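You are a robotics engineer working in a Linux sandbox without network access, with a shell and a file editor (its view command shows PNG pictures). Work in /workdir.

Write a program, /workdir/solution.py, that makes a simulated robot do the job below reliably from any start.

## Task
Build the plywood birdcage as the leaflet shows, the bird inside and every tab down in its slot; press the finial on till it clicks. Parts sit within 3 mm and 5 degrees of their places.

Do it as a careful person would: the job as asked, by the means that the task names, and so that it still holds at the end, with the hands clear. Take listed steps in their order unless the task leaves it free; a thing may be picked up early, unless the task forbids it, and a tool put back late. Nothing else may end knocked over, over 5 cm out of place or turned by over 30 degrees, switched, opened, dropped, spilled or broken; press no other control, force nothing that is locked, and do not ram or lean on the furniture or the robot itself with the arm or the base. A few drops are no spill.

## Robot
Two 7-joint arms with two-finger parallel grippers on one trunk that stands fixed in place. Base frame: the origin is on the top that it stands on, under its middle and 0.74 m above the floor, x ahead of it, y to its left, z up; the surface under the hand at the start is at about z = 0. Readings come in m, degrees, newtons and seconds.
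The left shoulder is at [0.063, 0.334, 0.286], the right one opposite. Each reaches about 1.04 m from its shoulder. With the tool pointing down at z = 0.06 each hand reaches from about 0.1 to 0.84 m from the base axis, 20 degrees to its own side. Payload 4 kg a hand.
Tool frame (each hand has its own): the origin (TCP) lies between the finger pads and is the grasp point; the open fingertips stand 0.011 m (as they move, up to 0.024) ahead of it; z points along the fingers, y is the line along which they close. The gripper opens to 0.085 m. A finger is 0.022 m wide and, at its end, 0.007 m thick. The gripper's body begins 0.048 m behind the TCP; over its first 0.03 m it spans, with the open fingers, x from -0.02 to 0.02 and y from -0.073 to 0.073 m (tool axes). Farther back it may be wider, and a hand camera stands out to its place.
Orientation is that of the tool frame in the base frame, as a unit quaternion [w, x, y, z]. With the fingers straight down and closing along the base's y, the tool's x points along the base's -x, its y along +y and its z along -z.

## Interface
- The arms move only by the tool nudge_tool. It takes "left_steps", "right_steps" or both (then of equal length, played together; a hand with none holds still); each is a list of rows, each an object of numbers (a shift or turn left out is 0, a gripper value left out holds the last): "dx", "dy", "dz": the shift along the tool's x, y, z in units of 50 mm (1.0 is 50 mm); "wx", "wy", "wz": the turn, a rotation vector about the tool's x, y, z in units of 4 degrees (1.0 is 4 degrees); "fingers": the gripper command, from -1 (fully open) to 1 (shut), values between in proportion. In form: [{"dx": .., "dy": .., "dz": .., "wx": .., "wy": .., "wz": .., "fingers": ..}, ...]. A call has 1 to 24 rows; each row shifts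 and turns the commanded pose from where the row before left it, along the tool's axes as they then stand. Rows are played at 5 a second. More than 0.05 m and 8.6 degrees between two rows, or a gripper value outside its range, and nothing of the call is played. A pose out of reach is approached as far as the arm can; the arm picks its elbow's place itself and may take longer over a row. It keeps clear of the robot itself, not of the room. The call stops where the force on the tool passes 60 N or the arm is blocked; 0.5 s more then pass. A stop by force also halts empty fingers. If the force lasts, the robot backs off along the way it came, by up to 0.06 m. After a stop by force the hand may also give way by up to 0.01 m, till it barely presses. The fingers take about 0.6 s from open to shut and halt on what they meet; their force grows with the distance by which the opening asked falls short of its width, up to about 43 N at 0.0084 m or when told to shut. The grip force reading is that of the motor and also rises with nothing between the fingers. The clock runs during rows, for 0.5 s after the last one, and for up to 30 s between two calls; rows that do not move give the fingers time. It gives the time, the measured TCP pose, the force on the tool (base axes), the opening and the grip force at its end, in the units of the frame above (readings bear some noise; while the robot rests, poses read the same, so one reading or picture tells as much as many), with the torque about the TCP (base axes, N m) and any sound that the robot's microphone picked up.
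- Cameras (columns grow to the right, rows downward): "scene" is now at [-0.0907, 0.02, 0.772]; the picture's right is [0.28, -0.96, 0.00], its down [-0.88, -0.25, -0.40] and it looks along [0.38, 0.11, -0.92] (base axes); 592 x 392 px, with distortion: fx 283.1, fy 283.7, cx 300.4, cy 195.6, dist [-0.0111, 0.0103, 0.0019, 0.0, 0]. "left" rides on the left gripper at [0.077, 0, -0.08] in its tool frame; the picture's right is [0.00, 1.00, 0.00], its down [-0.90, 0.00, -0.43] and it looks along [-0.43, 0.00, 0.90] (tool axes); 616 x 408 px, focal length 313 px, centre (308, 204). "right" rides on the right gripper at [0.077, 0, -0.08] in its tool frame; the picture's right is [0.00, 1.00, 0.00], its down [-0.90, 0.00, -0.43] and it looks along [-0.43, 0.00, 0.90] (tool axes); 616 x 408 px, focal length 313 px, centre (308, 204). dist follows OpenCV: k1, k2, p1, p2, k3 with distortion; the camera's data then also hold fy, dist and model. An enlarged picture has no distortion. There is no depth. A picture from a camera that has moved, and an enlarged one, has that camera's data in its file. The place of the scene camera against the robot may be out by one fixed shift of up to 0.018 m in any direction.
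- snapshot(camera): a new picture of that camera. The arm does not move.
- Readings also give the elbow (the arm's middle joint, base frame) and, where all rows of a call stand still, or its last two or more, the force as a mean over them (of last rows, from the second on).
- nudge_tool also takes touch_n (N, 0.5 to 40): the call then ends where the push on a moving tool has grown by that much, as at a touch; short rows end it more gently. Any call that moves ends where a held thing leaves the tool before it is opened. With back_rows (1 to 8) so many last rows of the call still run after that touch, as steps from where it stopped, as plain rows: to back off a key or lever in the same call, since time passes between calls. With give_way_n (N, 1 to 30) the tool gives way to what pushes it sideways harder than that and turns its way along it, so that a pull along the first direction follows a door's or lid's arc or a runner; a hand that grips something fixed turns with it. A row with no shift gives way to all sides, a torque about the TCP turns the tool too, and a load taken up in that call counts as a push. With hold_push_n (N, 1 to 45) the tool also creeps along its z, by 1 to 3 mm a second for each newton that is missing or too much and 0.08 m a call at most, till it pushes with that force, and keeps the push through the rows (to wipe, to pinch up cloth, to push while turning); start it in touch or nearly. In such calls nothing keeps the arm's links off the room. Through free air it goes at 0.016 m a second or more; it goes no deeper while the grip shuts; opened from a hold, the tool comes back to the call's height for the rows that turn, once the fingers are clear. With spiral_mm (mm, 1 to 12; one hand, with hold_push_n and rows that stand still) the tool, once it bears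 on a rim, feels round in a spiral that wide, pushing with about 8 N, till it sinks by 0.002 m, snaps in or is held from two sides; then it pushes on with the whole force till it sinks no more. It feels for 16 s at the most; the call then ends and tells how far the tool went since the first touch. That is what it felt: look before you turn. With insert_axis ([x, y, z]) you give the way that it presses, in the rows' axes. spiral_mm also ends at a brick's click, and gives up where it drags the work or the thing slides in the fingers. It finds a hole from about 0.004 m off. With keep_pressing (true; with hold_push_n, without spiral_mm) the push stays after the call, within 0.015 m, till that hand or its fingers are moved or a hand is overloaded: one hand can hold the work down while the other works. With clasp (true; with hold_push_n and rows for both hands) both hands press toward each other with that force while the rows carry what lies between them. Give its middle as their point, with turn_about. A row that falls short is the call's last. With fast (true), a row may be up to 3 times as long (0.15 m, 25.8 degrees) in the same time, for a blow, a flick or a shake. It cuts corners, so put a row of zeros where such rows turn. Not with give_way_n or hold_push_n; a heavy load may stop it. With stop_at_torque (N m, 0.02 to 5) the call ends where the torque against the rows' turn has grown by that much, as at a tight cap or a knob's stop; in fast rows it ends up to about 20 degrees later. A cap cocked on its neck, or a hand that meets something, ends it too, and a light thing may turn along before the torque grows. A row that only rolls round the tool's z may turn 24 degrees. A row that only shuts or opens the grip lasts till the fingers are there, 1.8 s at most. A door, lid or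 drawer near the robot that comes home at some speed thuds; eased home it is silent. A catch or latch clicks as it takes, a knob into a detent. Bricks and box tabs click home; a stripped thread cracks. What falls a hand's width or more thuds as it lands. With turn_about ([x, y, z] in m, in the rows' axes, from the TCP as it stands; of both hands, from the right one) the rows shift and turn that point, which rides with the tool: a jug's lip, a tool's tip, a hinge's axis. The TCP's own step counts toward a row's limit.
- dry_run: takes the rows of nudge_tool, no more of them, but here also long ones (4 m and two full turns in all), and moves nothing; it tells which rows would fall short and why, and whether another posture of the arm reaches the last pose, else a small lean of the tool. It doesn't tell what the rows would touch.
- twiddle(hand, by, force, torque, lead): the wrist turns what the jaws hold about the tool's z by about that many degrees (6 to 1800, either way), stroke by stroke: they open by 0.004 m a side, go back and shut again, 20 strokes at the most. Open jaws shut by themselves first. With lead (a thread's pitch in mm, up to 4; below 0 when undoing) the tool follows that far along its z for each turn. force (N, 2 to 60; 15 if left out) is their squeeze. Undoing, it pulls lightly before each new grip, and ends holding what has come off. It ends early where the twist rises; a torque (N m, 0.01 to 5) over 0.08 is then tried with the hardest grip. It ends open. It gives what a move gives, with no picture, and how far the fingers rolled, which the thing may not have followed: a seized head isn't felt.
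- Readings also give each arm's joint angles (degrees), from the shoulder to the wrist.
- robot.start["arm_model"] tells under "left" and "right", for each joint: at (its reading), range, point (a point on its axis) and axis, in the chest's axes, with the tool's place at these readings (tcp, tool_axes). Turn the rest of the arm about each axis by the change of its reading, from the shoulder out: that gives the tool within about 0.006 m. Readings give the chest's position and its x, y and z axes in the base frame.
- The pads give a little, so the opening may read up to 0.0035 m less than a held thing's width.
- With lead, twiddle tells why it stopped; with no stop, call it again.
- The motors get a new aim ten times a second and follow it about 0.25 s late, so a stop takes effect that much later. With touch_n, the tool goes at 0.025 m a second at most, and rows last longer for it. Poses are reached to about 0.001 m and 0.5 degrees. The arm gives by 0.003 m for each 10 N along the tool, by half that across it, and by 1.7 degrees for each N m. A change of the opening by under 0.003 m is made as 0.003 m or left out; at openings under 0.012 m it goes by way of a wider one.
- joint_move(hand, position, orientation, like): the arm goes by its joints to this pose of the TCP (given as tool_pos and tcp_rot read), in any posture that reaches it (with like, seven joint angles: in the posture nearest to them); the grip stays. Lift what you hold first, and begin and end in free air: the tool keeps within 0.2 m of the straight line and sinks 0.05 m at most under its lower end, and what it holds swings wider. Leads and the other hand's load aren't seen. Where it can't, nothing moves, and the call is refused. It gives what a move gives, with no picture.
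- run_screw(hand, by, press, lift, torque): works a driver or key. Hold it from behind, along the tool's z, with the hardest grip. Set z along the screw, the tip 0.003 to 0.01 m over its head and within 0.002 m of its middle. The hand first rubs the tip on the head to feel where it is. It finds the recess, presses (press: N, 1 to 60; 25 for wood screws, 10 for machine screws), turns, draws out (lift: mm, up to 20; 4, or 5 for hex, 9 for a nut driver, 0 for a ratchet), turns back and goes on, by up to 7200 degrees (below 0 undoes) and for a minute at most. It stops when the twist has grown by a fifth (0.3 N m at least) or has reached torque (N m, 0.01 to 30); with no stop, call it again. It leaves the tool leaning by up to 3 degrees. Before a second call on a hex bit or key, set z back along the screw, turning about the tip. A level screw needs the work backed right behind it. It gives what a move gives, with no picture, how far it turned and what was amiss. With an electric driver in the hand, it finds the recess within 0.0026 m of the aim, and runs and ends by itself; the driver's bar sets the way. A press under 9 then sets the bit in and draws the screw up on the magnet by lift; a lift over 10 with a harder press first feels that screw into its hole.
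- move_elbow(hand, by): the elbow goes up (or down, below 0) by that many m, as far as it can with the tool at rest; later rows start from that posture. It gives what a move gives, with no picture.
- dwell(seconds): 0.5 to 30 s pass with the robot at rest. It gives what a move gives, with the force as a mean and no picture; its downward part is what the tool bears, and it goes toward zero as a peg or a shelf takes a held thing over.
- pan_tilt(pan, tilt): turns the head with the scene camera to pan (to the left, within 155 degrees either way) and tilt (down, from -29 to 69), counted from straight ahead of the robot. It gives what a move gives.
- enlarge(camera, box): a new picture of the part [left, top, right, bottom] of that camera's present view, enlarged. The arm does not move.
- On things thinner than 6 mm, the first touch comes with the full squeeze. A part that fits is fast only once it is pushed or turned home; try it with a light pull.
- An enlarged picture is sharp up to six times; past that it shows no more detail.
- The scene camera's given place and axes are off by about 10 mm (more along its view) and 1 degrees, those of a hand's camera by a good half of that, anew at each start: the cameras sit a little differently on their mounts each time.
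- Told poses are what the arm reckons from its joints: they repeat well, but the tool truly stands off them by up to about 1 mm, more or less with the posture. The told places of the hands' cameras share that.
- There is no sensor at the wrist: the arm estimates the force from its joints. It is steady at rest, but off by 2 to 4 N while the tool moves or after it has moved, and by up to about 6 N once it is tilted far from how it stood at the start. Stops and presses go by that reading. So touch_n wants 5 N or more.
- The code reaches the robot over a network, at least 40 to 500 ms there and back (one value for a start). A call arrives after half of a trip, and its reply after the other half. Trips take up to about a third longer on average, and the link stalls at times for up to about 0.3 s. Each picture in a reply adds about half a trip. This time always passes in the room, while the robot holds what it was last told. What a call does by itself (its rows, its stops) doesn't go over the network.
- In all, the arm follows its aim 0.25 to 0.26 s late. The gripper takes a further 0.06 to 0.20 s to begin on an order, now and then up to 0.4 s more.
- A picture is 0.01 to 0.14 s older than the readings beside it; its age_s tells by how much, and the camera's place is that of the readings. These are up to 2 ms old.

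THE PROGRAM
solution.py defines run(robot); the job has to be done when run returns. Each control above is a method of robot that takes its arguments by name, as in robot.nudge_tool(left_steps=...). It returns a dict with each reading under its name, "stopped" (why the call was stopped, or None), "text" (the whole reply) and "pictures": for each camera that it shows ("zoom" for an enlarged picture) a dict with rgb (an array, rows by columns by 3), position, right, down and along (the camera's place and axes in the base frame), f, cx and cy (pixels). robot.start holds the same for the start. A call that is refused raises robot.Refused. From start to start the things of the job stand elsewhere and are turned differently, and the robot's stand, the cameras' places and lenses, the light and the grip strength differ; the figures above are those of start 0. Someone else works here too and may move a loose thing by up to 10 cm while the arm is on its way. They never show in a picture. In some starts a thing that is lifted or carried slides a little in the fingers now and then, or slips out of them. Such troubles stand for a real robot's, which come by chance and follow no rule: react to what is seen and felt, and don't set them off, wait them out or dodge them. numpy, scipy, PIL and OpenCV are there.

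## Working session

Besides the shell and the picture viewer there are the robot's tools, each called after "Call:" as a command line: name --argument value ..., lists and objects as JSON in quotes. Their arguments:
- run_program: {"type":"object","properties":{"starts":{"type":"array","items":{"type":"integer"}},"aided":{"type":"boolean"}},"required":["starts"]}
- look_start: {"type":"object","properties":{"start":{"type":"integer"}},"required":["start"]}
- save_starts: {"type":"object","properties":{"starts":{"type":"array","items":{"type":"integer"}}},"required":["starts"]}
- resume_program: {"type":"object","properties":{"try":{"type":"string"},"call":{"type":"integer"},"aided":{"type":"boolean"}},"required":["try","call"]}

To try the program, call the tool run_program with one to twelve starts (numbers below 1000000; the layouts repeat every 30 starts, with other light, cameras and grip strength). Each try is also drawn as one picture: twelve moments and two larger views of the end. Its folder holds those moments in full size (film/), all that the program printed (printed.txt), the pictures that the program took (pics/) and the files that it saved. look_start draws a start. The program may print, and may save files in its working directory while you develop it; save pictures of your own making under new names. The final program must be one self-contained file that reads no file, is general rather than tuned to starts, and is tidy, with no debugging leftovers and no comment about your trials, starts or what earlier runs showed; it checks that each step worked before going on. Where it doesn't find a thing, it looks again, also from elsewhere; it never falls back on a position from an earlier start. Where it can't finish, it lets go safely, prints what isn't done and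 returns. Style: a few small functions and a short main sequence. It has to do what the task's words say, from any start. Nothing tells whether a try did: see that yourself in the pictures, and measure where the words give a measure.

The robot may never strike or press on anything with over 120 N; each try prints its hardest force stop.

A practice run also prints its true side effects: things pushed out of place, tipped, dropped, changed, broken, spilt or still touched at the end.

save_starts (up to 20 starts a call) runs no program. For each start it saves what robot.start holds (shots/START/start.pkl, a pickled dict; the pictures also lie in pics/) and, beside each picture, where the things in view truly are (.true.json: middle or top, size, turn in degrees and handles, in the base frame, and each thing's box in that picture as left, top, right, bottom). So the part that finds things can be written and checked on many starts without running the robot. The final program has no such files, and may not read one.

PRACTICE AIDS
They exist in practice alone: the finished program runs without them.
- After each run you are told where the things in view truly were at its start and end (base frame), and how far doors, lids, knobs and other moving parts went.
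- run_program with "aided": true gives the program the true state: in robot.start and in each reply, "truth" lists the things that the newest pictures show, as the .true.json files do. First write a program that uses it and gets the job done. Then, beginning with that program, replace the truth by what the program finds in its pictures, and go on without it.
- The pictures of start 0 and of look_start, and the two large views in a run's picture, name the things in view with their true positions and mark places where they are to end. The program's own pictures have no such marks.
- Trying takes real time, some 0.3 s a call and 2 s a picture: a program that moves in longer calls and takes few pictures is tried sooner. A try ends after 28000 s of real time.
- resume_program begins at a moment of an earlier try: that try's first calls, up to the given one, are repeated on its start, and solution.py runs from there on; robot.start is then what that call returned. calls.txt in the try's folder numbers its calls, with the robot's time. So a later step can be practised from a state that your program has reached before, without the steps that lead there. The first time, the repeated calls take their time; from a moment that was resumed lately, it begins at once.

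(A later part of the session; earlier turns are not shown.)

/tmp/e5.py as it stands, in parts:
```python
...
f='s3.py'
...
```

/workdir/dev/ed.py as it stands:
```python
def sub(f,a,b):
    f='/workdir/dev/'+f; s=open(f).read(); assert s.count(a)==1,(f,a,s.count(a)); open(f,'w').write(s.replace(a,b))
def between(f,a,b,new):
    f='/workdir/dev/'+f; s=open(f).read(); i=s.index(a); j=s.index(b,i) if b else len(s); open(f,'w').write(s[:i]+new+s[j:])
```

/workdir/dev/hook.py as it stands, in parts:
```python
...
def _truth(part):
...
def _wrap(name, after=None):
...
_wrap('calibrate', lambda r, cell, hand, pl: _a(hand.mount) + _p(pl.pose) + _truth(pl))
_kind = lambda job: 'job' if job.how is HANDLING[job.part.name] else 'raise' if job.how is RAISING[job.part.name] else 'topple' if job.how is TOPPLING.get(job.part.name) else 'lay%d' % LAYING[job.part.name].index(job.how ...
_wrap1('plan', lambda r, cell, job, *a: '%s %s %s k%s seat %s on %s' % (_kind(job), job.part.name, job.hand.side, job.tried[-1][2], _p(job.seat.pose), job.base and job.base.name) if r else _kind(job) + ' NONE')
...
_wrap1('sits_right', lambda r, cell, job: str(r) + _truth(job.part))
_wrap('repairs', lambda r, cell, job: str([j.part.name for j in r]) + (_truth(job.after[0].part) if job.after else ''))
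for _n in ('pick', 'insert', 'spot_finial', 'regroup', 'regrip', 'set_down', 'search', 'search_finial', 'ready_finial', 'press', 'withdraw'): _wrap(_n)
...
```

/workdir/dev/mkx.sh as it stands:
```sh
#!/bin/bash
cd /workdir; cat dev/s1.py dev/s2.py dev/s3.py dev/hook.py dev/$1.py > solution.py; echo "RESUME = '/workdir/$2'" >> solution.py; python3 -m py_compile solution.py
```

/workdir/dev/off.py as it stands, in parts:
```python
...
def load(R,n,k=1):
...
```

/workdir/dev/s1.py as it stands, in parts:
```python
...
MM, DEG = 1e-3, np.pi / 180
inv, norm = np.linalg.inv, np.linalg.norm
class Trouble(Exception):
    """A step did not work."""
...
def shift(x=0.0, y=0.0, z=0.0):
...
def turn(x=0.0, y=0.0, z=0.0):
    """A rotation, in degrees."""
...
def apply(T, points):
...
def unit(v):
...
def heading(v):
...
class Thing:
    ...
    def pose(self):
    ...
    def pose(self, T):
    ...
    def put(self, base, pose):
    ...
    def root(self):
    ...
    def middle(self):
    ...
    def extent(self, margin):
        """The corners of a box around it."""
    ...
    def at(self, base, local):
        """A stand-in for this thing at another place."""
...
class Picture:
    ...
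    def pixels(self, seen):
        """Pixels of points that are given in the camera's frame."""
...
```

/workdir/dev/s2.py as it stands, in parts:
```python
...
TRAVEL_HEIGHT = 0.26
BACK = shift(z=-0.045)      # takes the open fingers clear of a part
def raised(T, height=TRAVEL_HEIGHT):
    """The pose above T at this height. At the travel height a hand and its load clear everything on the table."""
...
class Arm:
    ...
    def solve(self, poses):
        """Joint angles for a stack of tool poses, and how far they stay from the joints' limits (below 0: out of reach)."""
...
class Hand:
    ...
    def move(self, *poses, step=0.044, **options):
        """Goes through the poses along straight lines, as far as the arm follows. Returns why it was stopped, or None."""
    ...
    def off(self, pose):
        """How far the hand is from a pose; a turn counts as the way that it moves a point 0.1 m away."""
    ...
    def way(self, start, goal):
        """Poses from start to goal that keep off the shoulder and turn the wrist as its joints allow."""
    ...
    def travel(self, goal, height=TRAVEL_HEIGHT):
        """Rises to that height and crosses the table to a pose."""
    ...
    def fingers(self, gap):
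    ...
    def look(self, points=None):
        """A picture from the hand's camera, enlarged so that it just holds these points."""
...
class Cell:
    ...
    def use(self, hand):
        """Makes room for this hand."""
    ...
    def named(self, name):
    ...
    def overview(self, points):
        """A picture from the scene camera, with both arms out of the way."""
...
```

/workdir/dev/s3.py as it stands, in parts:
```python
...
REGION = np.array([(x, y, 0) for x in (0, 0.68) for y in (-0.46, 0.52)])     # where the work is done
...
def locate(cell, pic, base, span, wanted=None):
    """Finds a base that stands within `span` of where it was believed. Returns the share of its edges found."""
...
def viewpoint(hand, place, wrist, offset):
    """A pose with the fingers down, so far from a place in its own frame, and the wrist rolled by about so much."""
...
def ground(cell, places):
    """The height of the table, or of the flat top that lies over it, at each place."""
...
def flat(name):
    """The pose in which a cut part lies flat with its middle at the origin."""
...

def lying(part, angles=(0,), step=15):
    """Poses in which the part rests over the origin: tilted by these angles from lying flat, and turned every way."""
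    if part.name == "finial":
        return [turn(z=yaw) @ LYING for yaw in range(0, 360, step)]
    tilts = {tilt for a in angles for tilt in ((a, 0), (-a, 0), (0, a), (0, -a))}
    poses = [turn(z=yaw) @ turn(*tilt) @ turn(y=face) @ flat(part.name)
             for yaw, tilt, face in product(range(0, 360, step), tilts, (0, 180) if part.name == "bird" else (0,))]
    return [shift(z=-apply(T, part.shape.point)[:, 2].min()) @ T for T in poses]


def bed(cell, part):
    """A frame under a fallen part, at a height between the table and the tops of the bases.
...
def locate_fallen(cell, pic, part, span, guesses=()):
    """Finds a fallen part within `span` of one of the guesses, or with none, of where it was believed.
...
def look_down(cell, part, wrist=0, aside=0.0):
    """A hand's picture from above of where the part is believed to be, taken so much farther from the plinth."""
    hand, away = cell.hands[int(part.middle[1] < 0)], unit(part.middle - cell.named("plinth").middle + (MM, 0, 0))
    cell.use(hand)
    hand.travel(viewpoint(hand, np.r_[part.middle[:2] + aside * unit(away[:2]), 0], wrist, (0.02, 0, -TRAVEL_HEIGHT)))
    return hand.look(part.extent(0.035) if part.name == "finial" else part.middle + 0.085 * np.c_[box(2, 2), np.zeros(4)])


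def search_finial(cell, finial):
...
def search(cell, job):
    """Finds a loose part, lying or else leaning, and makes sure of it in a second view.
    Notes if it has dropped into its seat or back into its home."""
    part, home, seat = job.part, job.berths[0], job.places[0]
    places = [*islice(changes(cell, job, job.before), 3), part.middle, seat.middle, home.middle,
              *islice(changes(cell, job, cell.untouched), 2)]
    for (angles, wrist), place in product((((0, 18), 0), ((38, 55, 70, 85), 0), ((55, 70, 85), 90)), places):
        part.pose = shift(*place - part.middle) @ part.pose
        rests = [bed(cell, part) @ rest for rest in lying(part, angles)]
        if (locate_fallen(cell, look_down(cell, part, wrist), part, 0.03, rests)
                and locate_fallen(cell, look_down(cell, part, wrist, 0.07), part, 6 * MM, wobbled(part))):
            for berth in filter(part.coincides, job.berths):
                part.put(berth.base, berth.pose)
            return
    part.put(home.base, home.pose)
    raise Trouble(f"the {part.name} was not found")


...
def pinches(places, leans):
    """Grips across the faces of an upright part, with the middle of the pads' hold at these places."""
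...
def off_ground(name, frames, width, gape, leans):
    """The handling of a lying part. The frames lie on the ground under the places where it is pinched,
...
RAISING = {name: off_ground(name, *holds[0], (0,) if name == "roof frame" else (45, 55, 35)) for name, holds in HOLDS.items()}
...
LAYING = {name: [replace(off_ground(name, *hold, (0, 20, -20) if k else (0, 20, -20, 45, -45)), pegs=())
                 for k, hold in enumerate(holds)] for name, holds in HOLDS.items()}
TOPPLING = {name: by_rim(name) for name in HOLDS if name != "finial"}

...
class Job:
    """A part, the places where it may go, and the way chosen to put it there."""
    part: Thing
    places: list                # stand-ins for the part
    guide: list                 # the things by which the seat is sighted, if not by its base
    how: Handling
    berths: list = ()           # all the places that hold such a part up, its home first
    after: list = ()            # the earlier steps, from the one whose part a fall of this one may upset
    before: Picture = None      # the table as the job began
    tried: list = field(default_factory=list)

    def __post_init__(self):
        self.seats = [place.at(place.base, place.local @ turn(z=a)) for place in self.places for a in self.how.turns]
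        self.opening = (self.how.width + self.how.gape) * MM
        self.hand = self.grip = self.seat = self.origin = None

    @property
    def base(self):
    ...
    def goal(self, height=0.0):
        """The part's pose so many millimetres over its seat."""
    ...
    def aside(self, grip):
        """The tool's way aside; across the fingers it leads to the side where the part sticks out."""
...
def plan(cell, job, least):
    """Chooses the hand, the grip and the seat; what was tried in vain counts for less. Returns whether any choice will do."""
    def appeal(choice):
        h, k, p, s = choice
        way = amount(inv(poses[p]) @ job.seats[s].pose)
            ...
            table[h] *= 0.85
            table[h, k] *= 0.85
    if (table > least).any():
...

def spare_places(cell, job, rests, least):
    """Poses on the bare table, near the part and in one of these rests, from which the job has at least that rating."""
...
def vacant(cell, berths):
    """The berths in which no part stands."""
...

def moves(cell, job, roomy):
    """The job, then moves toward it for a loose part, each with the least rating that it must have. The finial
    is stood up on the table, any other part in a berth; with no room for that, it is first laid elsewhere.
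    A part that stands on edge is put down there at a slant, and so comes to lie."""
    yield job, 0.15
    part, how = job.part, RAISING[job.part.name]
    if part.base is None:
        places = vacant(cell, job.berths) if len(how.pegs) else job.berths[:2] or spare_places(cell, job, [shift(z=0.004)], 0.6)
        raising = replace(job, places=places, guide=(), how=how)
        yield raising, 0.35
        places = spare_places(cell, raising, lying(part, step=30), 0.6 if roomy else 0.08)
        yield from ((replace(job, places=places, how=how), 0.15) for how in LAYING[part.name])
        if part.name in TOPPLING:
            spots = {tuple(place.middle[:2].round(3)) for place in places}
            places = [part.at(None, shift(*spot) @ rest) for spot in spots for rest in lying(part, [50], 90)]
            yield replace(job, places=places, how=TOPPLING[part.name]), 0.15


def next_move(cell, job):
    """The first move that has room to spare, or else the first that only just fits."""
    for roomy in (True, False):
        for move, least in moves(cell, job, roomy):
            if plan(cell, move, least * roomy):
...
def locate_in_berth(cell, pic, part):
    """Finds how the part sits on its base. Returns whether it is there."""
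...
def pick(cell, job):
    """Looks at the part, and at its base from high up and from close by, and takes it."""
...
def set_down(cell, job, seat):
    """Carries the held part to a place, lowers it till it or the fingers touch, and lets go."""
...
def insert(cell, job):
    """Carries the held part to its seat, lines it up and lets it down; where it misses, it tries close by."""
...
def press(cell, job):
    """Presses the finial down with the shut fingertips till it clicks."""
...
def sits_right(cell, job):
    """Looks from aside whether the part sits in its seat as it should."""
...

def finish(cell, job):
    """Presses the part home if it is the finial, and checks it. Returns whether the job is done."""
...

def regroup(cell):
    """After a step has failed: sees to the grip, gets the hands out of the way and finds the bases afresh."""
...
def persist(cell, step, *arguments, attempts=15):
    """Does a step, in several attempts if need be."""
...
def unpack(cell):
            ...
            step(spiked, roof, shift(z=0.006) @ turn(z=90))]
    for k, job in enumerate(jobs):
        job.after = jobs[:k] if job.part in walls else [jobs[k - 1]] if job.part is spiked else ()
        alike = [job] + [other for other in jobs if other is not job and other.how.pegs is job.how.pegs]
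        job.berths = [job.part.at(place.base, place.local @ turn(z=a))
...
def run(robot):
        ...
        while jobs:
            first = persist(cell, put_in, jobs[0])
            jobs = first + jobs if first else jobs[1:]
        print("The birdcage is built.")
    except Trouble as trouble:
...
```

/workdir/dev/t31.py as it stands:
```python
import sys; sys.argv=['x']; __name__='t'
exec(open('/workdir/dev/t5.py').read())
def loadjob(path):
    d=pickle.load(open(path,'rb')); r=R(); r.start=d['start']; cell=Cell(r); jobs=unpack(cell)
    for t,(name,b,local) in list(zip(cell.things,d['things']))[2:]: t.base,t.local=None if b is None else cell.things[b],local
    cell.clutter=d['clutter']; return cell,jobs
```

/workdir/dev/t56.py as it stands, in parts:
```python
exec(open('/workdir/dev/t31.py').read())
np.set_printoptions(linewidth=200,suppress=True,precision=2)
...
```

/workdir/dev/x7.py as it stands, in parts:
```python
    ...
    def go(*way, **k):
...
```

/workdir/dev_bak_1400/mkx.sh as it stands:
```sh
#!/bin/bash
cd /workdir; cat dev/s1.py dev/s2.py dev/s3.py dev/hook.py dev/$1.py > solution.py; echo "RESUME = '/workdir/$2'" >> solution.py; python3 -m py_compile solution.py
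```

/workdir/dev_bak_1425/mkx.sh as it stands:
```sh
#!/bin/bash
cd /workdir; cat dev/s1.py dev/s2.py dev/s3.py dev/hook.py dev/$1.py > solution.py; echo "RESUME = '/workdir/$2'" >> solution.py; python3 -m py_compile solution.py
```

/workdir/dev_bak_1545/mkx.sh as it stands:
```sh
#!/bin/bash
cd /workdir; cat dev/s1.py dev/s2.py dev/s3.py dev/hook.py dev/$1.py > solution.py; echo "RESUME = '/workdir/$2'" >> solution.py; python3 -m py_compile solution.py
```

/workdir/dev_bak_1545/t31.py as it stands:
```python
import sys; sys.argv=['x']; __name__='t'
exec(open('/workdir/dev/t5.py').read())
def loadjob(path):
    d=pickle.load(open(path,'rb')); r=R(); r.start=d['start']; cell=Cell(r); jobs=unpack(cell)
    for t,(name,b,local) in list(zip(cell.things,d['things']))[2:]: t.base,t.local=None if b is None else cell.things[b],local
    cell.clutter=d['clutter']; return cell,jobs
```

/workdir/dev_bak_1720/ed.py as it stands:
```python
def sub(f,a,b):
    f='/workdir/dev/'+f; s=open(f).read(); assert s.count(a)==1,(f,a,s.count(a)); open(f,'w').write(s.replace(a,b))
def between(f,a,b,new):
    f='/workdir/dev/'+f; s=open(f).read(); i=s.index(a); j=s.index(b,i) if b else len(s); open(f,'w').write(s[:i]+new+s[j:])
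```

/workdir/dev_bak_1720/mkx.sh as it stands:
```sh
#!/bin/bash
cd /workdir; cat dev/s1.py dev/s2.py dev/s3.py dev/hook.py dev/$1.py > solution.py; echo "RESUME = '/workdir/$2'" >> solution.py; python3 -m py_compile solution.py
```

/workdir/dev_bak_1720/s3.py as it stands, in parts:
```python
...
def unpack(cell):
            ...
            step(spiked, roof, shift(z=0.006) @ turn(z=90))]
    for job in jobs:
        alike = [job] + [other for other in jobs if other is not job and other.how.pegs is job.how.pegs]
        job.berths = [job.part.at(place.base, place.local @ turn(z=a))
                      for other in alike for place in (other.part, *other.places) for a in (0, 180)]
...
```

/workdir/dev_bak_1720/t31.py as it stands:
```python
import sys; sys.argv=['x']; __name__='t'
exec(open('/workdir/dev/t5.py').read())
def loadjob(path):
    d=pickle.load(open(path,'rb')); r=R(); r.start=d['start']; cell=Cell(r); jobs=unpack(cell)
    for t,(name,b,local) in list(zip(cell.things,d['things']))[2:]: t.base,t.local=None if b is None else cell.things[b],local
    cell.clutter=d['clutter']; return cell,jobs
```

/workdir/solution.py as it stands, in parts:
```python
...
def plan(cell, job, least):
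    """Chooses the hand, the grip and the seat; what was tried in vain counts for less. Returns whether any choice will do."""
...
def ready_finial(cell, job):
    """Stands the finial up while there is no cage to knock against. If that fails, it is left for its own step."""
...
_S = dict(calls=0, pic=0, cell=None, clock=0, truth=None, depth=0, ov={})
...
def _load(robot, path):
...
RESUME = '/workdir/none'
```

View /tmp/m.png

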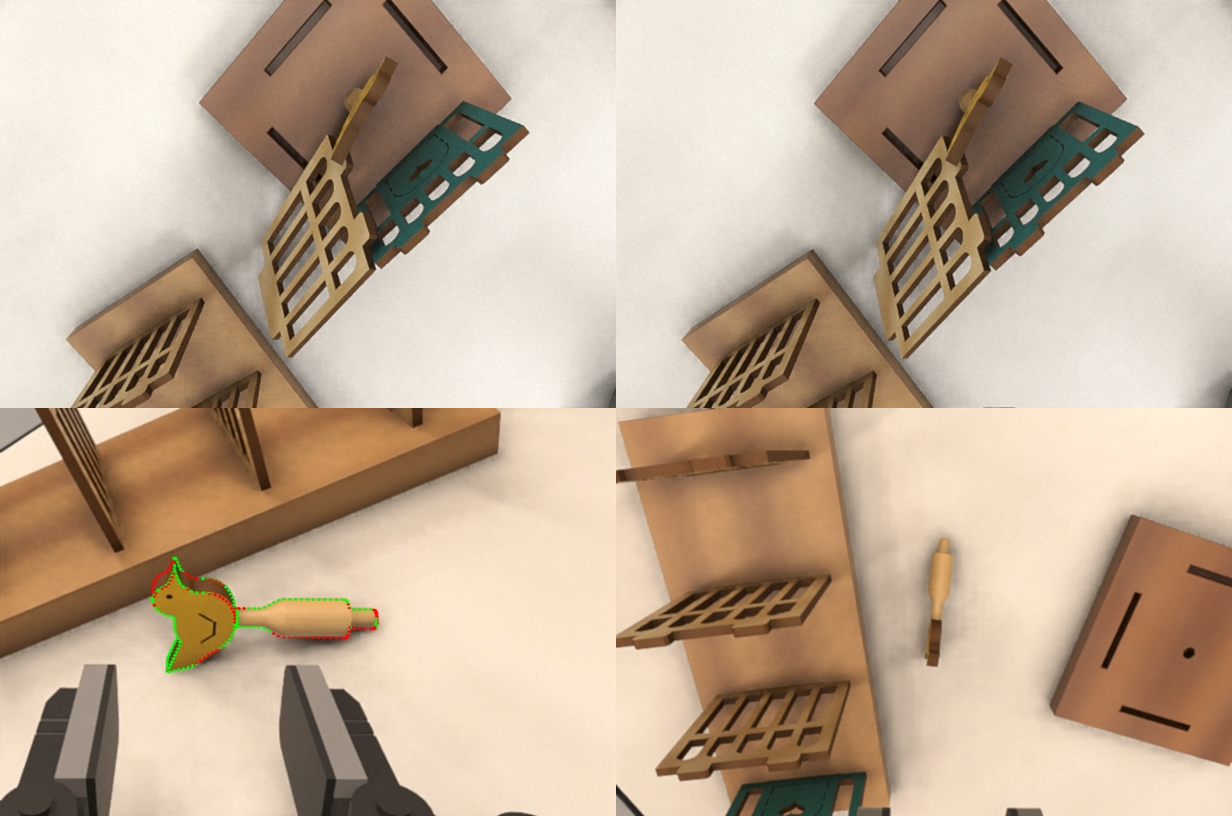

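```bash
cd /workdir/dev; cat > e13.py <<'E'
exec(open('/workdir/dev/ed.py').read())
# search with skew tilts
sub('s3.py','''def lying(part, angles=(0,), step=15):
    """Poses in which the part rests over the origin: tilted by these angles from lying flat, and turned every way."""''',
'''def lying(part, angles=(0,), step=15, skew=0):
    """Poses in which the part rests over the origin: tilted by these angles from lying flat, on an edge
    or with a skew on a corner, and turned every way."""''')
sub('s3.py','''    tilts = {tilt for a in angles for tilt in ((a, 0), (-a, 0), (0, a), (0, -a))}
    poses = [turn(z=yaw) @ turn(*tilt) @ turn(y=face) @ flat(part.name)
             for yaw, tilt, face in product(range(0, 360, step), tilts, (0, 180) if part.name == "bird" else (0,))]''',
'''    tilts = [turn(y=a) @ turn(z=b) for a in angles for b in range(skew, 360, 90 if a else 360)]
    poses = [turn(z=yaw) @ tilt @ turn(y=face) @ flat(part.name)
             for yaw, tilt, face in product(range(0, 360, step), tilts, (0, 180) if part.name == "bird" else (0,))]''')
sub('s3.py','''    for (angles, wrist), place in product((((0, 18), 0), ((38, 55, 70, 85), 0), ((55, 70, 85), 90)), places):
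        part.pose = shift(*place - part.middle) @ part.pose
        rests = [bed(cell, part) @ rest for rest in lying(part, angles)]''',
'''    rounds = ((0, 18), 0, 0), ((38, 55, 70, 85), 0, 0), ((55, 70, 85), 0, 90), ((25, 40, 55, 70), 45, 0), ((70, 85), 45, 90)
    for (angles, skew, wrist), place in product(rounds, places):
        part.pose = shift(*place - part.middle) @ part.pose
        rests = [bed(cell, part) @ rest for rest in lying(part, angles, skew=skew)]''')
sub('s3.py','''    hand.travel(viewpoint(hand, np.r_[part.middle[:2] + aside * unit(away[:2]), 0], wrist, (0.02, 0, -TRAVEL_HEIGHT)))
''','''    with suppress(FellShort):
        hand.travel(viewpoint(hand, np.r_[part.middle[:2] + aside * unit(away[:2]), 0], wrist, (0.02, 0, -TRAVEL_HEIGHT)))
''')
# a standing finial with no room over it
sub('s3.py','''TOPPLING = {''','''SHIFTING = replace(off_ground("finial", [np.eye(4)], 18, 14, (20, 35, 50)), turns=range(0, 360, 30), pegs=())
TOPPLING = {''')
a=open('s3.py').read(); i=a.index('def moves(cell'); j=a.index('def next_move')
a=a[:i]+'''def moves(cell, job, roomy):
    """The job, then moves toward it for a loose part, each with the least rating that it must have. The finial
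    is stood up on the table, any other part in a berth; with no room for that, it is first laid elsewhere.
    A part that stands on edge is put down there at a slant, and so comes to lie."""
    yield job, 0.15
    part = job.part
    if part.base is None:
        how = SHIFTING if part.name == "finial" and part.pose[2, 2] > 0.9 else RAISING[part.name]
        places = vacant(cell, job.berths) if len(how.pegs) else job.berths[:2] or spare_places(cell, job, [shift(z=0.004)], 0.6)
        raising = replace(job, places=places, guide=(), how=how)
        yield raising, 0.35
        places = spare_places(cell, raising, lying(part, step=30), 0.6 if roomy else 0.08)
        layings = [replace(job, places=places, how=how) for how in LAYING[part.name]]
        if part.name in TOPPLING:
            spots = {tuple(place.middle[:2].round(3)) for place in places}
            places = [part.at(None, shift(*spot) @ rest) for spot in spots for rest in lying(part, [50], 90)]
            on_edge = abs((part.pose @ inv(flat(part.name)))[2, 2]) < 0.4
            layings.insert(0 if on_edge else len(layings), replace(job, places=places, how=TOPPLING[part.name]))
        yield from ((laying, 0.15) for laying in layings)


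'''+a[j:]
i=a.index('def finish(cell'); j=a.index('def regroup')
a=a[:i]+'''def straighten(cell, job):
    """Turns the bird back in its hole, with just the fingertips, which fit between the walls. Returns whether they found it."""
    hand, part, grip = job.hand, job.part, pinches([(0, 55)], (0,))[int(job.grip[0, 0] > 0)]
    part.pose = job.goal()
    locate_in_berth(cell, hand.look(part.extent(20 * MM)), part)
    start = job.goal() @ turn(z=heading((inv(job.goal()) @ part.pose)[:, 0])) @ grip
    hand.fingers(0.016)
    hand.travel(raised(start, 0.16), 0.16)
    hand.move(start, step=5 * MM, touch_n=7)
    if hand.off(start) < 5 * MM:
        hand.fingers(0)
    found = 3 * MM < hand.gap < 8 * MM
    if found:
        hand.move(job.goal() @ grip, touch_n=10)
        part.pose = job.goal()
    hand.fingers(0.016)
    hand.go(raised(hand.pose, 0.16), step=0.02)
    return found and hand.off(raised(job.goal() @ grip, 0.16)) < 6 * MM


def finish(cell, job):
    """Presses the part home if it is the finial, and checks it. Returns whether the job is done."""
    if job.hand.off(job.goal() @ job.grip @ BACK) > 0.02:
        cell.use(job.hand)
        job.hand.travel(raised(job.goal() @ job.grip @ job.aside(job.grip)))
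        locate(cell, job.hand.look(), job.base.root, 0.12)
    if job.part.name != "finial":
        caged = job.part.name == "bird" and cell.named("door").base is job.base
        return sits_right(cell, job) or caged and straighten(cell, job)
    press(cell, job)
    if not cell.clicked and sits_right(cell, job):
        raise Trouble("the finial did not click")
    return cell.clicked


def put_in(cell, job, last_move=True):
    """Takes a job on from wherever it stands, through as many moves as it needs; the last one may be left out.
    After a setback it also sees to the part's neighbour."""
    part = job.part
    job.before = job.before or cell.overview(REGION)
    for _ in range(6):
        if part.base is None:
            search_finial(cell, part) if part.name == "finial" else search(cell, job)
        if not (cell.move and cell.move.held):
            done = part.base and any(map(part.coincides, job.seats)) and finish(cell, job)
            if cell.shaken and job.neighbour and (done or part.root.name == "board"):
                put_in(cell, job.neighbour)
                cell.shaken = False
            if done:
                return
            cell.move, cell.clicked = next_move(cell, job), False
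            if cell.move is job and not last_move:
                return
            pick(cell, cell.move)
        if len(cell.move.how.pegs):
            insert(cell, cell.move)
        else:
            set_down(cell, cell.move, cell.move.seat)
    raise Trouble(f"the {part.name} is not in yet")


'''+a[j:]
open('s3.py','w').write(a)
sub('s3.py','''    after: list = ()            # the earlier steps, from the one whose part a fall of this one may upset
''','''    neighbour: "Job" = None     # the earlier step whose part a fall of this one may upset
''')
sub('s3.py','''    for k, job in enumerate(jobs):
        job.after = jobs[:k] if job.part in walls else [jobs[k - 1]] if job.part is spiked else ()
''','''    for job in jobs:
        job.neighbour = jobs[0] if job.part in walls else jobs[-2] if job.part is spiked else None
''')
sub('s3.py','''            first = persist(cell, put_in, jobs[0])
            jobs = first + jobs if first else jobs[1:]
''','''            persist(cell, put_in, jobs[0])
            jobs.pop(0)
''')
sub('hook.py',"""_wrap('repairs', lambda r, cell, job: str([j.part.name for j in r]) + (_truth(job.after[0].part) if job.after else ''))""","""_wrap('straighten', lambda r, cell, job: str(r) + _truth(job.part))""")
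sub('hook.py',"""else 'topple' if""","""else 'shift' if job.how is SHIFTING else 'topple' if""")
E
python3 e13.py; cat off.py; grep -n "repairs" -A12 ../runs/048_start{11,1,3,7,10}/log.txt | grep -E "fit  (bird|slotted)|sits_right" | cut -c1-190
```

```text
import sys,pickle,time,json,glob
for f in('s1','s2','s3','ov'): exec(open(f'/workdir/dev/{f}.py').read())
def A(T): return (amount(T)/spread(1,1,1,1,1,1)).round(2).tolist()
sys.path.insert(0,'/workdir/dev'); from mont import mont
def load(R,n,k=1):
    R=glob.glob(f'/workdir/runs/{R:03d}_*')[0] if isinstance(R,int) else f'/workdir/runs/{R}'
    d=pickle.load(open(f'{R}/st{n:03d}_{k}.pkl','rb'))
    pic=Picture.__new__(Picture); pic.__dict__.update({k:v for k,v in d['pic'].items() if k!='yellow'}); pic.rgb=cv2.imread(f'{R}/raw{n:03d}.png')[...,::-1].astype(np.float32).copy()
    T=[Thing(nm,None,l,gripper_shape(round(d['gaps'][i],3)) if i<2 else None) for i,(nm,b,l) in enumerate(d['things'])]
    for t,(nm,b,l) in zip(T,d['things']): t.base=None if b is None else T[b]
    return pic,T,T[d['thing']]
../runs/048_start11/log.txt-95- 90   201  fit  bird 0.96 [0.14 0.25 1.02 -0.12 0.05 -0.06] -> [325.69 20.83 18.56 -0.11 0.03 -115.36]
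../runs/048_start11/log.txt-96- 90   201  sits_right TrueTRUE bird-est [0.98 -1.11 -0.03] yaw -115.0 tilt 0  calls 2
../runs/048_start11/log.txt-126-122   279    fit  bird 0.93 [0.08 0.09 0.43 -0.18 0.06 -0.02] -> [325.75 20.59 18.97 -0.21 -0.01 -115.29]
../runs/048_start11/log.txt-127-122   279    sits_right TrueTRUE bird-est [0.78 -0.77 -0.04] yaw -115.0 tilt 0  calls 2
../runs/048_start11/log.txt-199-213   552    fit  bird 0.92 [0.12 0.20 0.52 -0.02 0.17 -0.16] -> [325.71 20.94 18.82 -0.12 0.07 -115.17]
../runs/048_start11/log.txt-200-213   552    sits_right TrueTRUE bird-est [0.88 -1.19 0.21] yaw -115.0 tilt 0  calls 2
../runs/048_start11/log.txt-288-328   897    fit  bird 0.83 [0.05 0.02 0.19 -0.16 0.14 -0.28] -> [326.49 20.73 18.26 -0.14 0.15 -115.76]
../runs/048_start11/log.txt-289-328   897    sits_right TrueTRUE bird-est [1.03 -1.82 0.42] yaw -115.0 tilt 0  calls 3
../runs/048_start1/log.txt-330-380   974  sits_right TrueTRUE roof frame-est [-0.43 -0.07 0.19] yaw 93.0 tilt 0  calls 2
../runs/048_start1/log.txt-379-439  1116  fit  slotted arch 0.86 [-0.27 0.07 0.22 -0.13 -0.14 0.21] -> [395.86 28.43 114.36 -0.15 -0.13 93.46]
../runs/048_start1/log.txt-380-439  1116  sits_right TrueTRUE slotted arch-est [-0.92 0.29 -0.58] yaw -87.0 tilt 0  calls 2
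../runs/048_start1/log.txt-416-480  1206    fit  slotted arch 0.81 [-0.35 0.01 0.03 -0.06 -0.09 0.09] -> [396.04 28.56 113.56 -0.07 -0.10 93.38]
../runs/048_start1/log.txt-417-480  1206    sits_right TrueTRUE slotted arch-est [-1.03 0.09 0.02] yaw -87.0 tilt 0  calls 2
../runs/048_start3/log.txt-239-270   662  sits_right TrueTRUE roof frame-est [-0.00 0.34 -0.03] yaw -115.0 tilt 0  calls 2
../runs/048_start3/log.txt-307-363   961  fit  slotted arch 0.84 [0.15 -0.04 0.08 0.00 0.12 -0.01] -> [270.24 11.87 114.66 -0.00 0.12 -114.78]
../runs/048_start3/log.txt-308-363   961  sits_right TrueTRUE slotted arch-est [-1.34 0.01 -1.02] yaw -115.0 tilt 0  calls 2
../runs/048_start3/log.txt-372-448  1205    fit  slotted arch 0.82 [0.25 -0.03 -0.24 0.14 -0.03 -0.03] -> [270.59 11.35 114.68 0.13 -0.03 -114.83]
../runs/048_start3/log.txt-373-448  1205    sits_right TrueTRUE slotted arch-est [-1.73 0.43 -0.86] yaw -115.0 tilt 0  calls 2
../runs/048_start7/log.txt-240-261   546  fit  slotted arch 0.80 [-0.29 -0.00 0.05 -0.01 -0.05 0.18] -> [368.64 125.07 114.45 -0.01 -0.06 -109.23]
../runs/048_start7/log.txt-241-261   546  sits_right TrueTRUE slotted arch-est [0.45 0.20 -0.86] yaw -109.0 tilt 0  calls 2
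../runs/048_start7/log.txt-328-369   854    fit  slotted arch 0.78 [-0.28 0.05 0.17 0.04 -0.11 0.21] -> [369.66 124.76 114.55 0.03 -0.12 -108.86]
../runs/048_start7/log.txt-329-369   854    sits_right TrueTRUE slotted arch-est [-0.52 0.49 -0.83] yaw -109.0 tilt 0  calls 2
../runs/048_start10/log.txt-244-286   617  sits_right TrueTRUE roof frame-est [1.71 -0.66 0.47] yaw 0.0 tilt 0  calls 2
../runs/048_start10/log.txt-375-459  1064    fit  slotted arch 0.84 [-0.22 -0.10 -0.52 0.25 -0.19 0.02] -> [212.49 35.28 114.23 0.25 -0.19 -89.93]
../runs/048_start10/log.txt-376-459  1064    sits_right TrueTRUE slotted arch-est [0.41 -1.06 -0.19] yaw -90.0 tilt 0  calls 2
```

```bash
cd /workdir; cat > dev/t62.py <<'E'
exec(open('/workdir/dev/off.py').read())
class C: pass
for n in (179,):
    pic,T,part=load('048_start21',n,1)
    cell=C(); cell.working=C(); cell.working.tool=T[0]
    t0=time.time()
    rests=[shift(.28,.07,.009)@r for r in lying(part,(25,40,55,70),skew=45)]
    print(n,len(rests),locate_fallen(cell,pic,part,0.03,rests),part.middle,(part.pose@inv(flat('side')))[2,:3],time.time()-t0)
    pickle.dump(part.pose,open('/tmp/p21.pkl','wb'))
E
cat > dev/t63.py <<'E'
exec(open('/workdir/dev/t31.py').read())
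def kind(m,job): return 'job' if m is job else 'shift' if m.how is SHIFTING else 'raise' if m.how is RAISING[m.part.name] else 'topple' if m.how is TOPPLING.get(m.part.name) else 'lay'
def show(cell,job):
    t0=time.time()
    try: m=next_move(cell,job); T=m.part.pose@m.grip; print(kind(m,job),m.hand.side,m.tried[-1][2],'lean %.0f'%np.degrees(np.arccos(-T[2,2])),'tcp',T[:3,3].round(3),'to',m.seat.middle.round(3),round(time.time()-t0,1))
    except Trouble as e: print(e)
cell,jobs=loadjob('runs/048_start29/job8.pkl'); f=jobs[8]; f.part.put(None,shift(.4096,-.0901,0)); show(cell,f)
for r in (0.09,0.1,0.12):
  for a in (-69,-114,156,20,66):
    f.tried.clear(); p=cell.named('plinth').middle; x,y=p[0]+r*np.cos(a*DEG),p[1]+r*np.sin(a*DEG); f.part.put(None,shift(x,y,ground(cell,np.array([x,y,0])))); print(r,a,end=' '); show(cell,f)
cell,jobs=loadjob('runs/048_start12/job0.pkl'); b=jobs[0]
T=np.eye(4); T[:3,:3]=Rotation.from_euler('xyz',[-.83,-70.96,-35.21],degrees=True).as_matrix(); T[:3,3]=.3263,.1435,.0025
b.part.put(None,T); show(cell,b)
cell,jobs=loadjob('runs/048_start21/job2.pkl'); b=jobs[2]; b.part.put(None,pickle.load(open('/tmp/p21.pkl','rb'))); show(cell,b)
E
python3 dev/t62.py; python3 dev/t63.py
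```

```text
179 384 0.6666666666666666 [0.29456495 0.09661063 0.06893947] [0.68514566 0.62196995 0.37911582] 23.31593942642212
Traceback (most recent call last):
  File "/workdir/dev/t63.py", line 1, in <module>
    exec(open('/workdir/dev/t31.py').read())
    ~~~~^^^^^^^^^^^^^^^^^^^^^^^^^^^^^^^^^^^^
  File "<string>", line 2, in <module>
  File "<string>", line 3, in <module>
  File "<string>", line 426, in <module>
    return _process_class(cls, init, repr, eq, order, unsafe_hash,
                          frozen, match_args, kw_only, slots,
                          weakref_slot)
    and _is_type(type, cls, dataclasses, dataclasses.KW_ONLY,
        ~~~~~~~~^^^^^^^^^^^^^^^^^^^^^^^^^^^^^^^^^^^^^^^^^^^^^
                 _is_kw_only))):
                 ^^^^^^^^^^^^
    ns = sys.modules.get(cls.__module__).__dict__
         ^^^^^^^^^^^^^^^^^^^^^^^^^^^^^^^^^^^^^^^^
AttributeError: 'NoneType' object has no attribute '__dict__'. Did you mean: '__dir__'?
```

```bash
cd /workdir; sed -i 's/    neighbour: "Job" = None     #/    neighbour: object = None    #/' dev/s3.py; cat >> dev/t62.py <<'E'
    im=pic.rgb[...,::-1].astype(np.uint8).copy()
    for u in pic.pixels(apply(inv(pic.pose)@part.pose,part.shape.point)): cv2.circle(im,(int(u[0]),int(u[1])),1,(0,0,255),-1)
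    cv2.imwrite('/tmp/m.png',im); print(pic.pose[:3,3])
E
(python3 dev/t62.py &) ; python3 dev/t63.py
```

```text
179 384 0.6666666666666666 [0.29456495 0.09661063 0.06893947] [0.68514566 0.62196995 0.37911582] 24.439541816711426
[ 0.34022247 -0.00960753  0.33970197]
shift left 1 lean 20 tcp [ 0.408 -0.093  0.028] to [ 0.33  -0.09   0.018] 3.3
0.09 -69 shift right 4 lean 50 tcp [ 0.406 -0.075  0.026] to [ 0.29  -0.09   0.018] 2.3
0.09 -114 shift left 1 lean 20 tcp [ 0.33  -0.067  0.028] to [ 0.33  -0.09   0.018] 2.6
0.09 156 shift right 2 lean 35 tcp [0.28  0.059 0.028] to [0.45  0.15  0.018] 3.3
0.09 20 shift left 4 lean 50 tcp [0.463 0.055 0.026] to [0.45  0.11  0.018] 13.0
0.09 66 shift right 1 lean 20 tcp [0.405 0.104 0.028] to [0.45  0.11  0.018] 2.8
0.1 -69 shift right 2 lean 35 tcp [ 0.407 -0.081  0.028] to [ 0.33  -0.09   0.018] 2.9
0.1 -114 job left 0 lean 0 tcp [ 0.328 -0.073  0.025] to [0.368 0.019 0.177] 0.2
0.1 156 job right 0 lean 0 tcp [0.277 0.059 0.025] to [0.368 0.019 0.177] 0.2
0.1 20 shift left 0 lean 20 tcp [0.465 0.055 0.028] to [0.45  0.11  0.018] 15.2
0.1 66 job right 0 lean 0 tcp [0.409 0.11  0.025] to [0.368 0.019 0.177] 0.1
0.12 -69 shift left 1 lean 20 tcp [ 0.409 -0.097  0.028] to [ 0.33  -0.09   0.018] 3.5
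0.12 -114 job left 0 lean 0 tcp [ 0.319 -0.091  0.025] to [0.368 0.019 0.177] 0.1
0.12 156 job right 0 lean 0 tcp [0.259 0.067 0.025] to [0.368 0.019 0.177] 0.1
0.12 20 job right 0 lean nan tcp [0.481 0.06  0.025] to [0.368 0.019 0.177] 12.6
0.12 66 job right 0 lean 0 tcp [0.417 0.128 0.025] to [0.368 0.019 0.177] 0.1
lay left 7 lean 71 tcp [0.28  0.146 0.037] to [0.37  0.03  0.006] 3.3
job right 4 lean 62 tcp [0.334 0.028 0.129] to [ 0.304 -0.045  0.06 ] 3.8
/workdir/dev/t63.py:5: RuntimeWarning: invalid value encountered in arccos
  try: m=next_move(cell,job); T=m.part.pose@m.grip; print(kind(m,job),m.hand.side,m.tried[-1][2],'lean %.0f'%np.degrees(np.arccos(-T[2,2])),'tcp',T[:3,3].round(3),'to',m.seat.middle.round(3),round(time.time()-t0,1))
```

View /tmp/m.png

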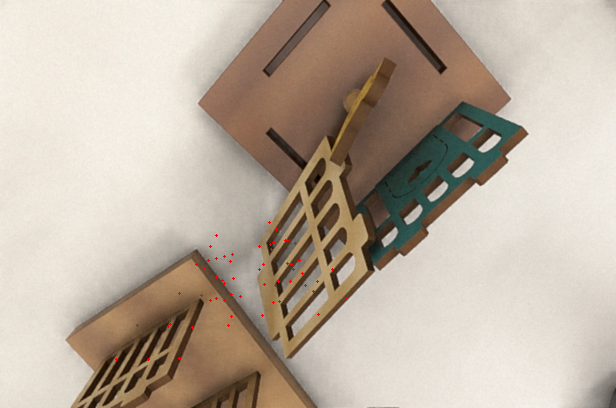

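```bash
cd /workdir; sed -i "s/    cell=C(); /    part=Thing('side',None,part.pose); cell=C(); /" dev/t62.py; sed -i 's/            table\[h, k\] \*= 0.85/            table[h, k] *= 0.6/' dev/s3.py; python3 dev/t62.py; python3 - <<'E'
exec(open('/workdir/dev/t63.py').read().split("cell,jobs=loadjob")[0])
cell,jobs=loadjob('runs/048_start21/job2.pkl'); b=jobs[2]; b.part.put(None,pickle.load(open('/tmp/p21.pkl','rb'))); show(cell,b)
E
```

```text
179 384 0.8096740273396424 [0.27931219 0.07008184 0.05090943] [0.75493015 0.49134118 0.43435506] 25.30100154876709
[ 0.34022247 -0.00960753  0.33970197]
raise right 3 lean 49 tcp [0.298 0.047 0.075] to [0.144 0.232 0.06 ] 1.7
```

View /tmp/m.png

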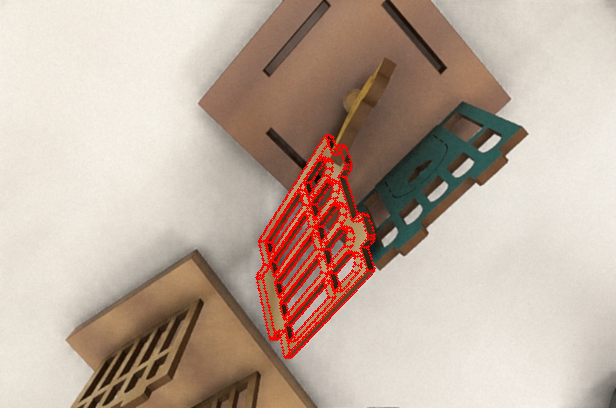

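```bash
cd /workdir; cat > dev/x8.py <<'E'


def run(robot):
    _S['limit'] = 1e9
    cell, jobs, first = _load(robot, RESUME)
    plan(cell, jobs[0], 0); jobs[0].before = cell.untouched
    for k in (2, 3, 4):
        cell.shaken = k == 4
        persist(cell, put_in, jobs[k], attempts=2)
    print('bird', finish(cell, jobs[0]))
    job = jobs[-1]
    ready_finial(cell, job)
    top = replace(job, places=[job.part.at(cell.named("plinth"), shift(z=0.162))], tried=[])
    m = replace(job, places=spare_places(cell, top, [shift(z=0.004)], 0.6)[2:], guide=(), how=replace(SHIFTING, grips=SHIFTING.grips[2:4]))
    LAYING['finial'].append(m.how)
    print(plan(cell, m, 0.2)); cell.move = m; pick(cell, m); set_down(cell, m, m.seat)
    search_finial(cell, job.part); print(job.part.pose.round(3))
E
dev/mkx.sh x8 runs/048_start21/job2.pkl; sed -n 126,130p runs/048_start21/calls.txt; grep -n "open('/workdir\|RESUME" solution.py | head
```

```text
126 302.6 s nudge_tool
127 304.2 s nudge_tool
128 304.7 s enlarge
129 309.9 s nudge_tool
130 314.5 s nudge_tool
1806:    cell, jobs, first = _load(robot, RESUME)
1819:RESUME = '/workdir/runs/048_start21/job2.pkl'
```

Call:
resume_program --try "048_start21" --call 128 --aided true

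```text
start 21: the program crashed; ended at 513 s after 86 calls; force stops 0; side effects: none; picture: runs/049_start21/film.png
truly, at the start (base frame, m): cage plinth middle [0.308, -0.003, 0.009], turned -95.0 degrees; cage door middle [0.144, 0.232, 0.06], turned -108.0 degrees; cage side middle [0.202, 0.214, 0.06], turned -108.0 degrees; cage side middle [0.259, 0.196, 0.06], turned -108.0 degrees; cage side middle [0.316, 0.177, 0.06], turned -108.0 degrees; yellow bird middle [0.336, -0.152, 0.04], turned -83.0 degrees; roof frame middle [0.249, -0.188, 0.025], turned -83.0 degrees; slotted arch middle [0.393, -0.171, 0.035], turned -83.0 degrees; spiked arch middle [0.453, -0.164, 0.04], turned -83.0 degrees; yellow finial middle [0.338, -0.295, 0.008], turned 165.0 degrees; masking tape middle [0.623, -0.328, 0.013], turned -90.0 degrees; parts board middle [0.331, -0.179, 0.011], turned -83.0 degrees; dark arm middle [0.338, -0.368, 0.008], turned 0.0 degrees; birdcage leaflet middle [0.597, 0.017, 0.133], turned -90.0 degrees; pale arm middle [0.338, -0.433, 0.008], turned 0.0 degrees; slotted stand middle [0.23, 0.205, 0.009], turned -108.0 degrees
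truly, at the end (base frame, m): cage plinth middle [0.307, -0.003, 0.009], turned -95.0 degrees; cage door middle [0.266, 0.001, 0.06], turned 85.0 degrees; cage side middle [0.304, -0.045, 0.06], turned 175.0 degrees; cage side middle [0.311, 0.039, 0.06], turned 175.0 degrees; cage side middle [0.349, -0.006, 0.06], turned -95.0 degrees; yellow bird middle [0.307, -0.002, 0.044], turned -80.0 degrees; roof frame middle [0.249, -0.188, 0.025], turned -83.0 degrees; slotted arch middle [0.393, -0.171, 0.035], turned -83.0 degrees; spiked arch middle [0.453, -0.164, 0.04], turned -83.0 degrees; yellow finial middle [0.338, -0.295, 0.008], turned 165.0 degrees; birdcage leaflet middle [0.597, 0.017, 0.133], turned -90.0 degrees; parts board middle [0.331, -0.179, 0.011], turned -83.0 degrees; button tin middle [0.333, 0.6, 0.008], turned -110.0 degrees; slotted stand middle [0.229, 0.205, 0.009], turned -108.0 degrees; ribbon reel middle [0.218, 0.6, 0.008], turned -75.0 degrees; pink mailer right lid wing middle [0.399, 0.804, 0.002], turned to 0.0 degrees (shut 90.0, open 0.0)
truly, parts that move: pink mailer right outer wall turns from 90 (shut) to 0 (open) degrees: -0 at the start, -0 to -0 on the way, -0 at the end; pink mailer right front ear turns from 90 (shut) to 0 (open) degrees: -0 at the start, -0 to -0 on the way, -0 at the end; pink mailer back wall turns from 90 (shut) to 0 (open) degrees: -0 at the start, -0 to -0 on the way, -0 at the end; pink mailer right lid wing turns from 90 (shut) to 0 (open) degrees: 0 at the start, 0 to 0 on the way, 0 at the end
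Traceback (most recent call last):
  File "solution.py", line 1810, in run
    persist(cell, put_in, jobs[k], attempts=2)
    ~~~~~~~^^^^^^^^^^^^^^^^^^^^^^^^^^^^^^^^^^^
  File "solution.py", line 1607, in persist
    return step(cell, *arguments)
  File "solution.py", line 1564, in put_in
    put_in(cell, job.neighbour)
    ~~~~~~^^^^^^^^^^^^^^^^^^^^^
  File "solution.py", line 1562, in put_in
    done = part.base and any(map(part.coincides, job.seats)) and finish(cell, job)
                                                                 ~~~~~~^^^^^^^^^^^
  File "solution.py", line 1540, in finish
    if job.hand.off(job.goal() @ job.grip @ BACK) > 0.02:
       ^^^^^^^^^^^^
AttributeError: 'NoneType' object has no attribute 'off'
```

```bash
cd /workdir; ls -l --time-style=+%T runs/049_start21/ov* | awk '{print $6,$7}' | sed -n '1p;$p'; python3 - <<'E'
exec(open('/workdir/dev/ed.py').read())
sub('s3.py','done = part.base and any(map','done = job.hand and part.base and any(map')
s=open('/workdir/dev/x8.py').read()
s=s.replace('''    plan(cell, jobs[0], 0); jobs[0].before = cell.untouched
    for k in (2, 3, 4):
        cell.shaken = k == 4
        persist(cell, put_in, jobs[k], attempts=2)
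''','''    b = jobs[0]; b.hand, b.seat, b.before = cell.hands[1], b.seats[0], cell.untouched
    b.grip = max(b.how.grips[:2], key=lambda g: b.hand.arm.solve([b.goal() @ g])[1][0])
    persist(cell, put_in, b, attempts=1)
''')
open('/workdir/dev/x8.py','w').write(s)
E
grep -E "plan job bird" runs/048_start21/log.txt | head -1; dev/mkx.sh x8 runs/048_start21/job2.pkl; cat dev/x8.py
```

```text
22:18:42 runs/049_start21/ov133.jpg
22:28:14 runs/049_start21/ov214.jpg
 63   152  plan job bird left k2 seat [308.19 -3.87 18.00 0.00 0.00 -94.92] on plinth  calls 0


def run(robot):
    _S['limit'] = 1e9
    cell, jobs, first = _load(robot, RESUME)
    b = jobs[0]; b.hand, b.seat, b.before = cell.hands[1], b.seats[0], cell.untouched
    b.grip = max(b.how.grips[:2], key=lambda g: b.hand.arm.solve([b.goal() @ g])[1][0])
    persist(cell, put_in, b, attempts=1)
    print('bird', finish(cell, jobs[0]))
    job = jobs[-1]
    ready_finial(cell, job)
    top = replace(job, places=[job.part.at(cell.named("plinth"), shift(z=0.162))], tried=[])
    m = replace(job, places=spare_places(cell, top, [shift(z=0.004)], 0.6)[2:], guide=(), how=replace(SHIFTING, grips=SHIFTING.grips[2:4]))
    LAYING['finial'].append(m.how)
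    print(plan(cell, m, 0.2)); cell.move = m; pick(cell, m); set_down(cell, m, m.seat)
    search_finial(cell, job.part); print(job.part.pose.round(3))
```

Call:
resume_program --try "048_start21" --call 128 --aided true

```text
start 21: the program ran to its end; ended at 543 s after 80 calls; force stops 0; side effects: none; picture: runs/050_start21/film.png
truly, at the start (base frame, m): cage plinth middle [0.308, -0.003, 0.009], turned -95.0 degrees; cage door middle [0.144, 0.232, 0.06], turned -108.0 degrees; cage side middle [0.202, 0.214, 0.06], turned -108.0 degrees; cage side middle [0.259, 0.196, 0.06], turned -108.0 degrees; cage side middle [0.316, 0.177, 0.06], turned -108.0 degrees; yellow bird middle [0.336, -0.152, 0.04], turned -83.0 degrees; roof frame middle [0.249, -0.188, 0.025], turned -83.0 degrees; slotted arch middle [0.393, -0.171, 0.035], turned -83.0 degrees; spiked arch middle [0.453, -0.164, 0.04], turned -83.0 degrees; yellow finial middle [0.338, -0.295, 0.008], turned 165.0 degrees; masking tape middle [0.623, -0.328, 0.013], turned -90.0 degrees; parts board middle [0.331, -0.179, 0.011], turned -83.0 degrees; dark arm middle [0.338, -0.368, 0.008], turned 0.0 degrees; birdcage leaflet middle [0.597, 0.017, 0.133], turned -90.0 degrees; pale arm middle [0.338, -0.433, 0.008], turned 0.0 degrees; slotted stand middle [0.23, 0.205, 0.009], turned -108.0 degrees
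truly, at the end (base frame, m): cage plinth middle [0.307, -0.003, 0.009], turned -95.0 degrees; cage door middle [0.265, 0.001, 0.06], turned 85.0 degrees; cage side middle [0.201, 0.214, 0.06], turned -108.0 degrees; cage side middle [0.258, 0.196, 0.06], turned -108.0 degrees; cage side middle [0.315, 0.177, 0.06], turned -108.0 degrees; yellow bird middle [0.307, -0.002, 0.044], turned -95.0 degrees; roof frame middle [0.249, -0.188, 0.025], turned -83.0 degrees; slotted arch middle [0.393, -0.171, 0.035], turned -83.0 degrees; spiked arch middle [0.453, -0.164, 0.04], turned -83.0 degrees; yellow finial middle [0.409, 0.109, 0.014], turned -102.0 degrees; birdcage leaflet middle [0.597, 0.017, 0.133], turned -90.0 degrees; winder foot middle [0.318, -0.673, 0.01], turned -90.0 degrees; slotted stand middle [0.23, 0.205, 0.009], turned -108.0 degrees; cross foot middle [0.318, -0.498, 0.01], turned 0.0 degrees; tall peg middle [0.443, -0.853, 0.057], turned -90.0 degrees; skein winder leaflet middle [0.597, -0.673, 0.133], turned -90.0 degrees
truly, parts that move: pink mailer right inner wall turns from 90 (shut) to 0 (open) degrees: 0 at the start, 0 to 0 on the way, 0 at the end; pink mailer right wall top turns from 90 (shut) to 0 (open) degrees: -0 at the start, -0 to -0 on the way, -0 at the end
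bird True
True
[[ 1.     0.018 -0.002  0.41 ]
 [-0.018  1.     0.     0.109]
 [ 0.002  0.     1.     0.   ]
 [ 0.     0.     0.     1.   ]]
```

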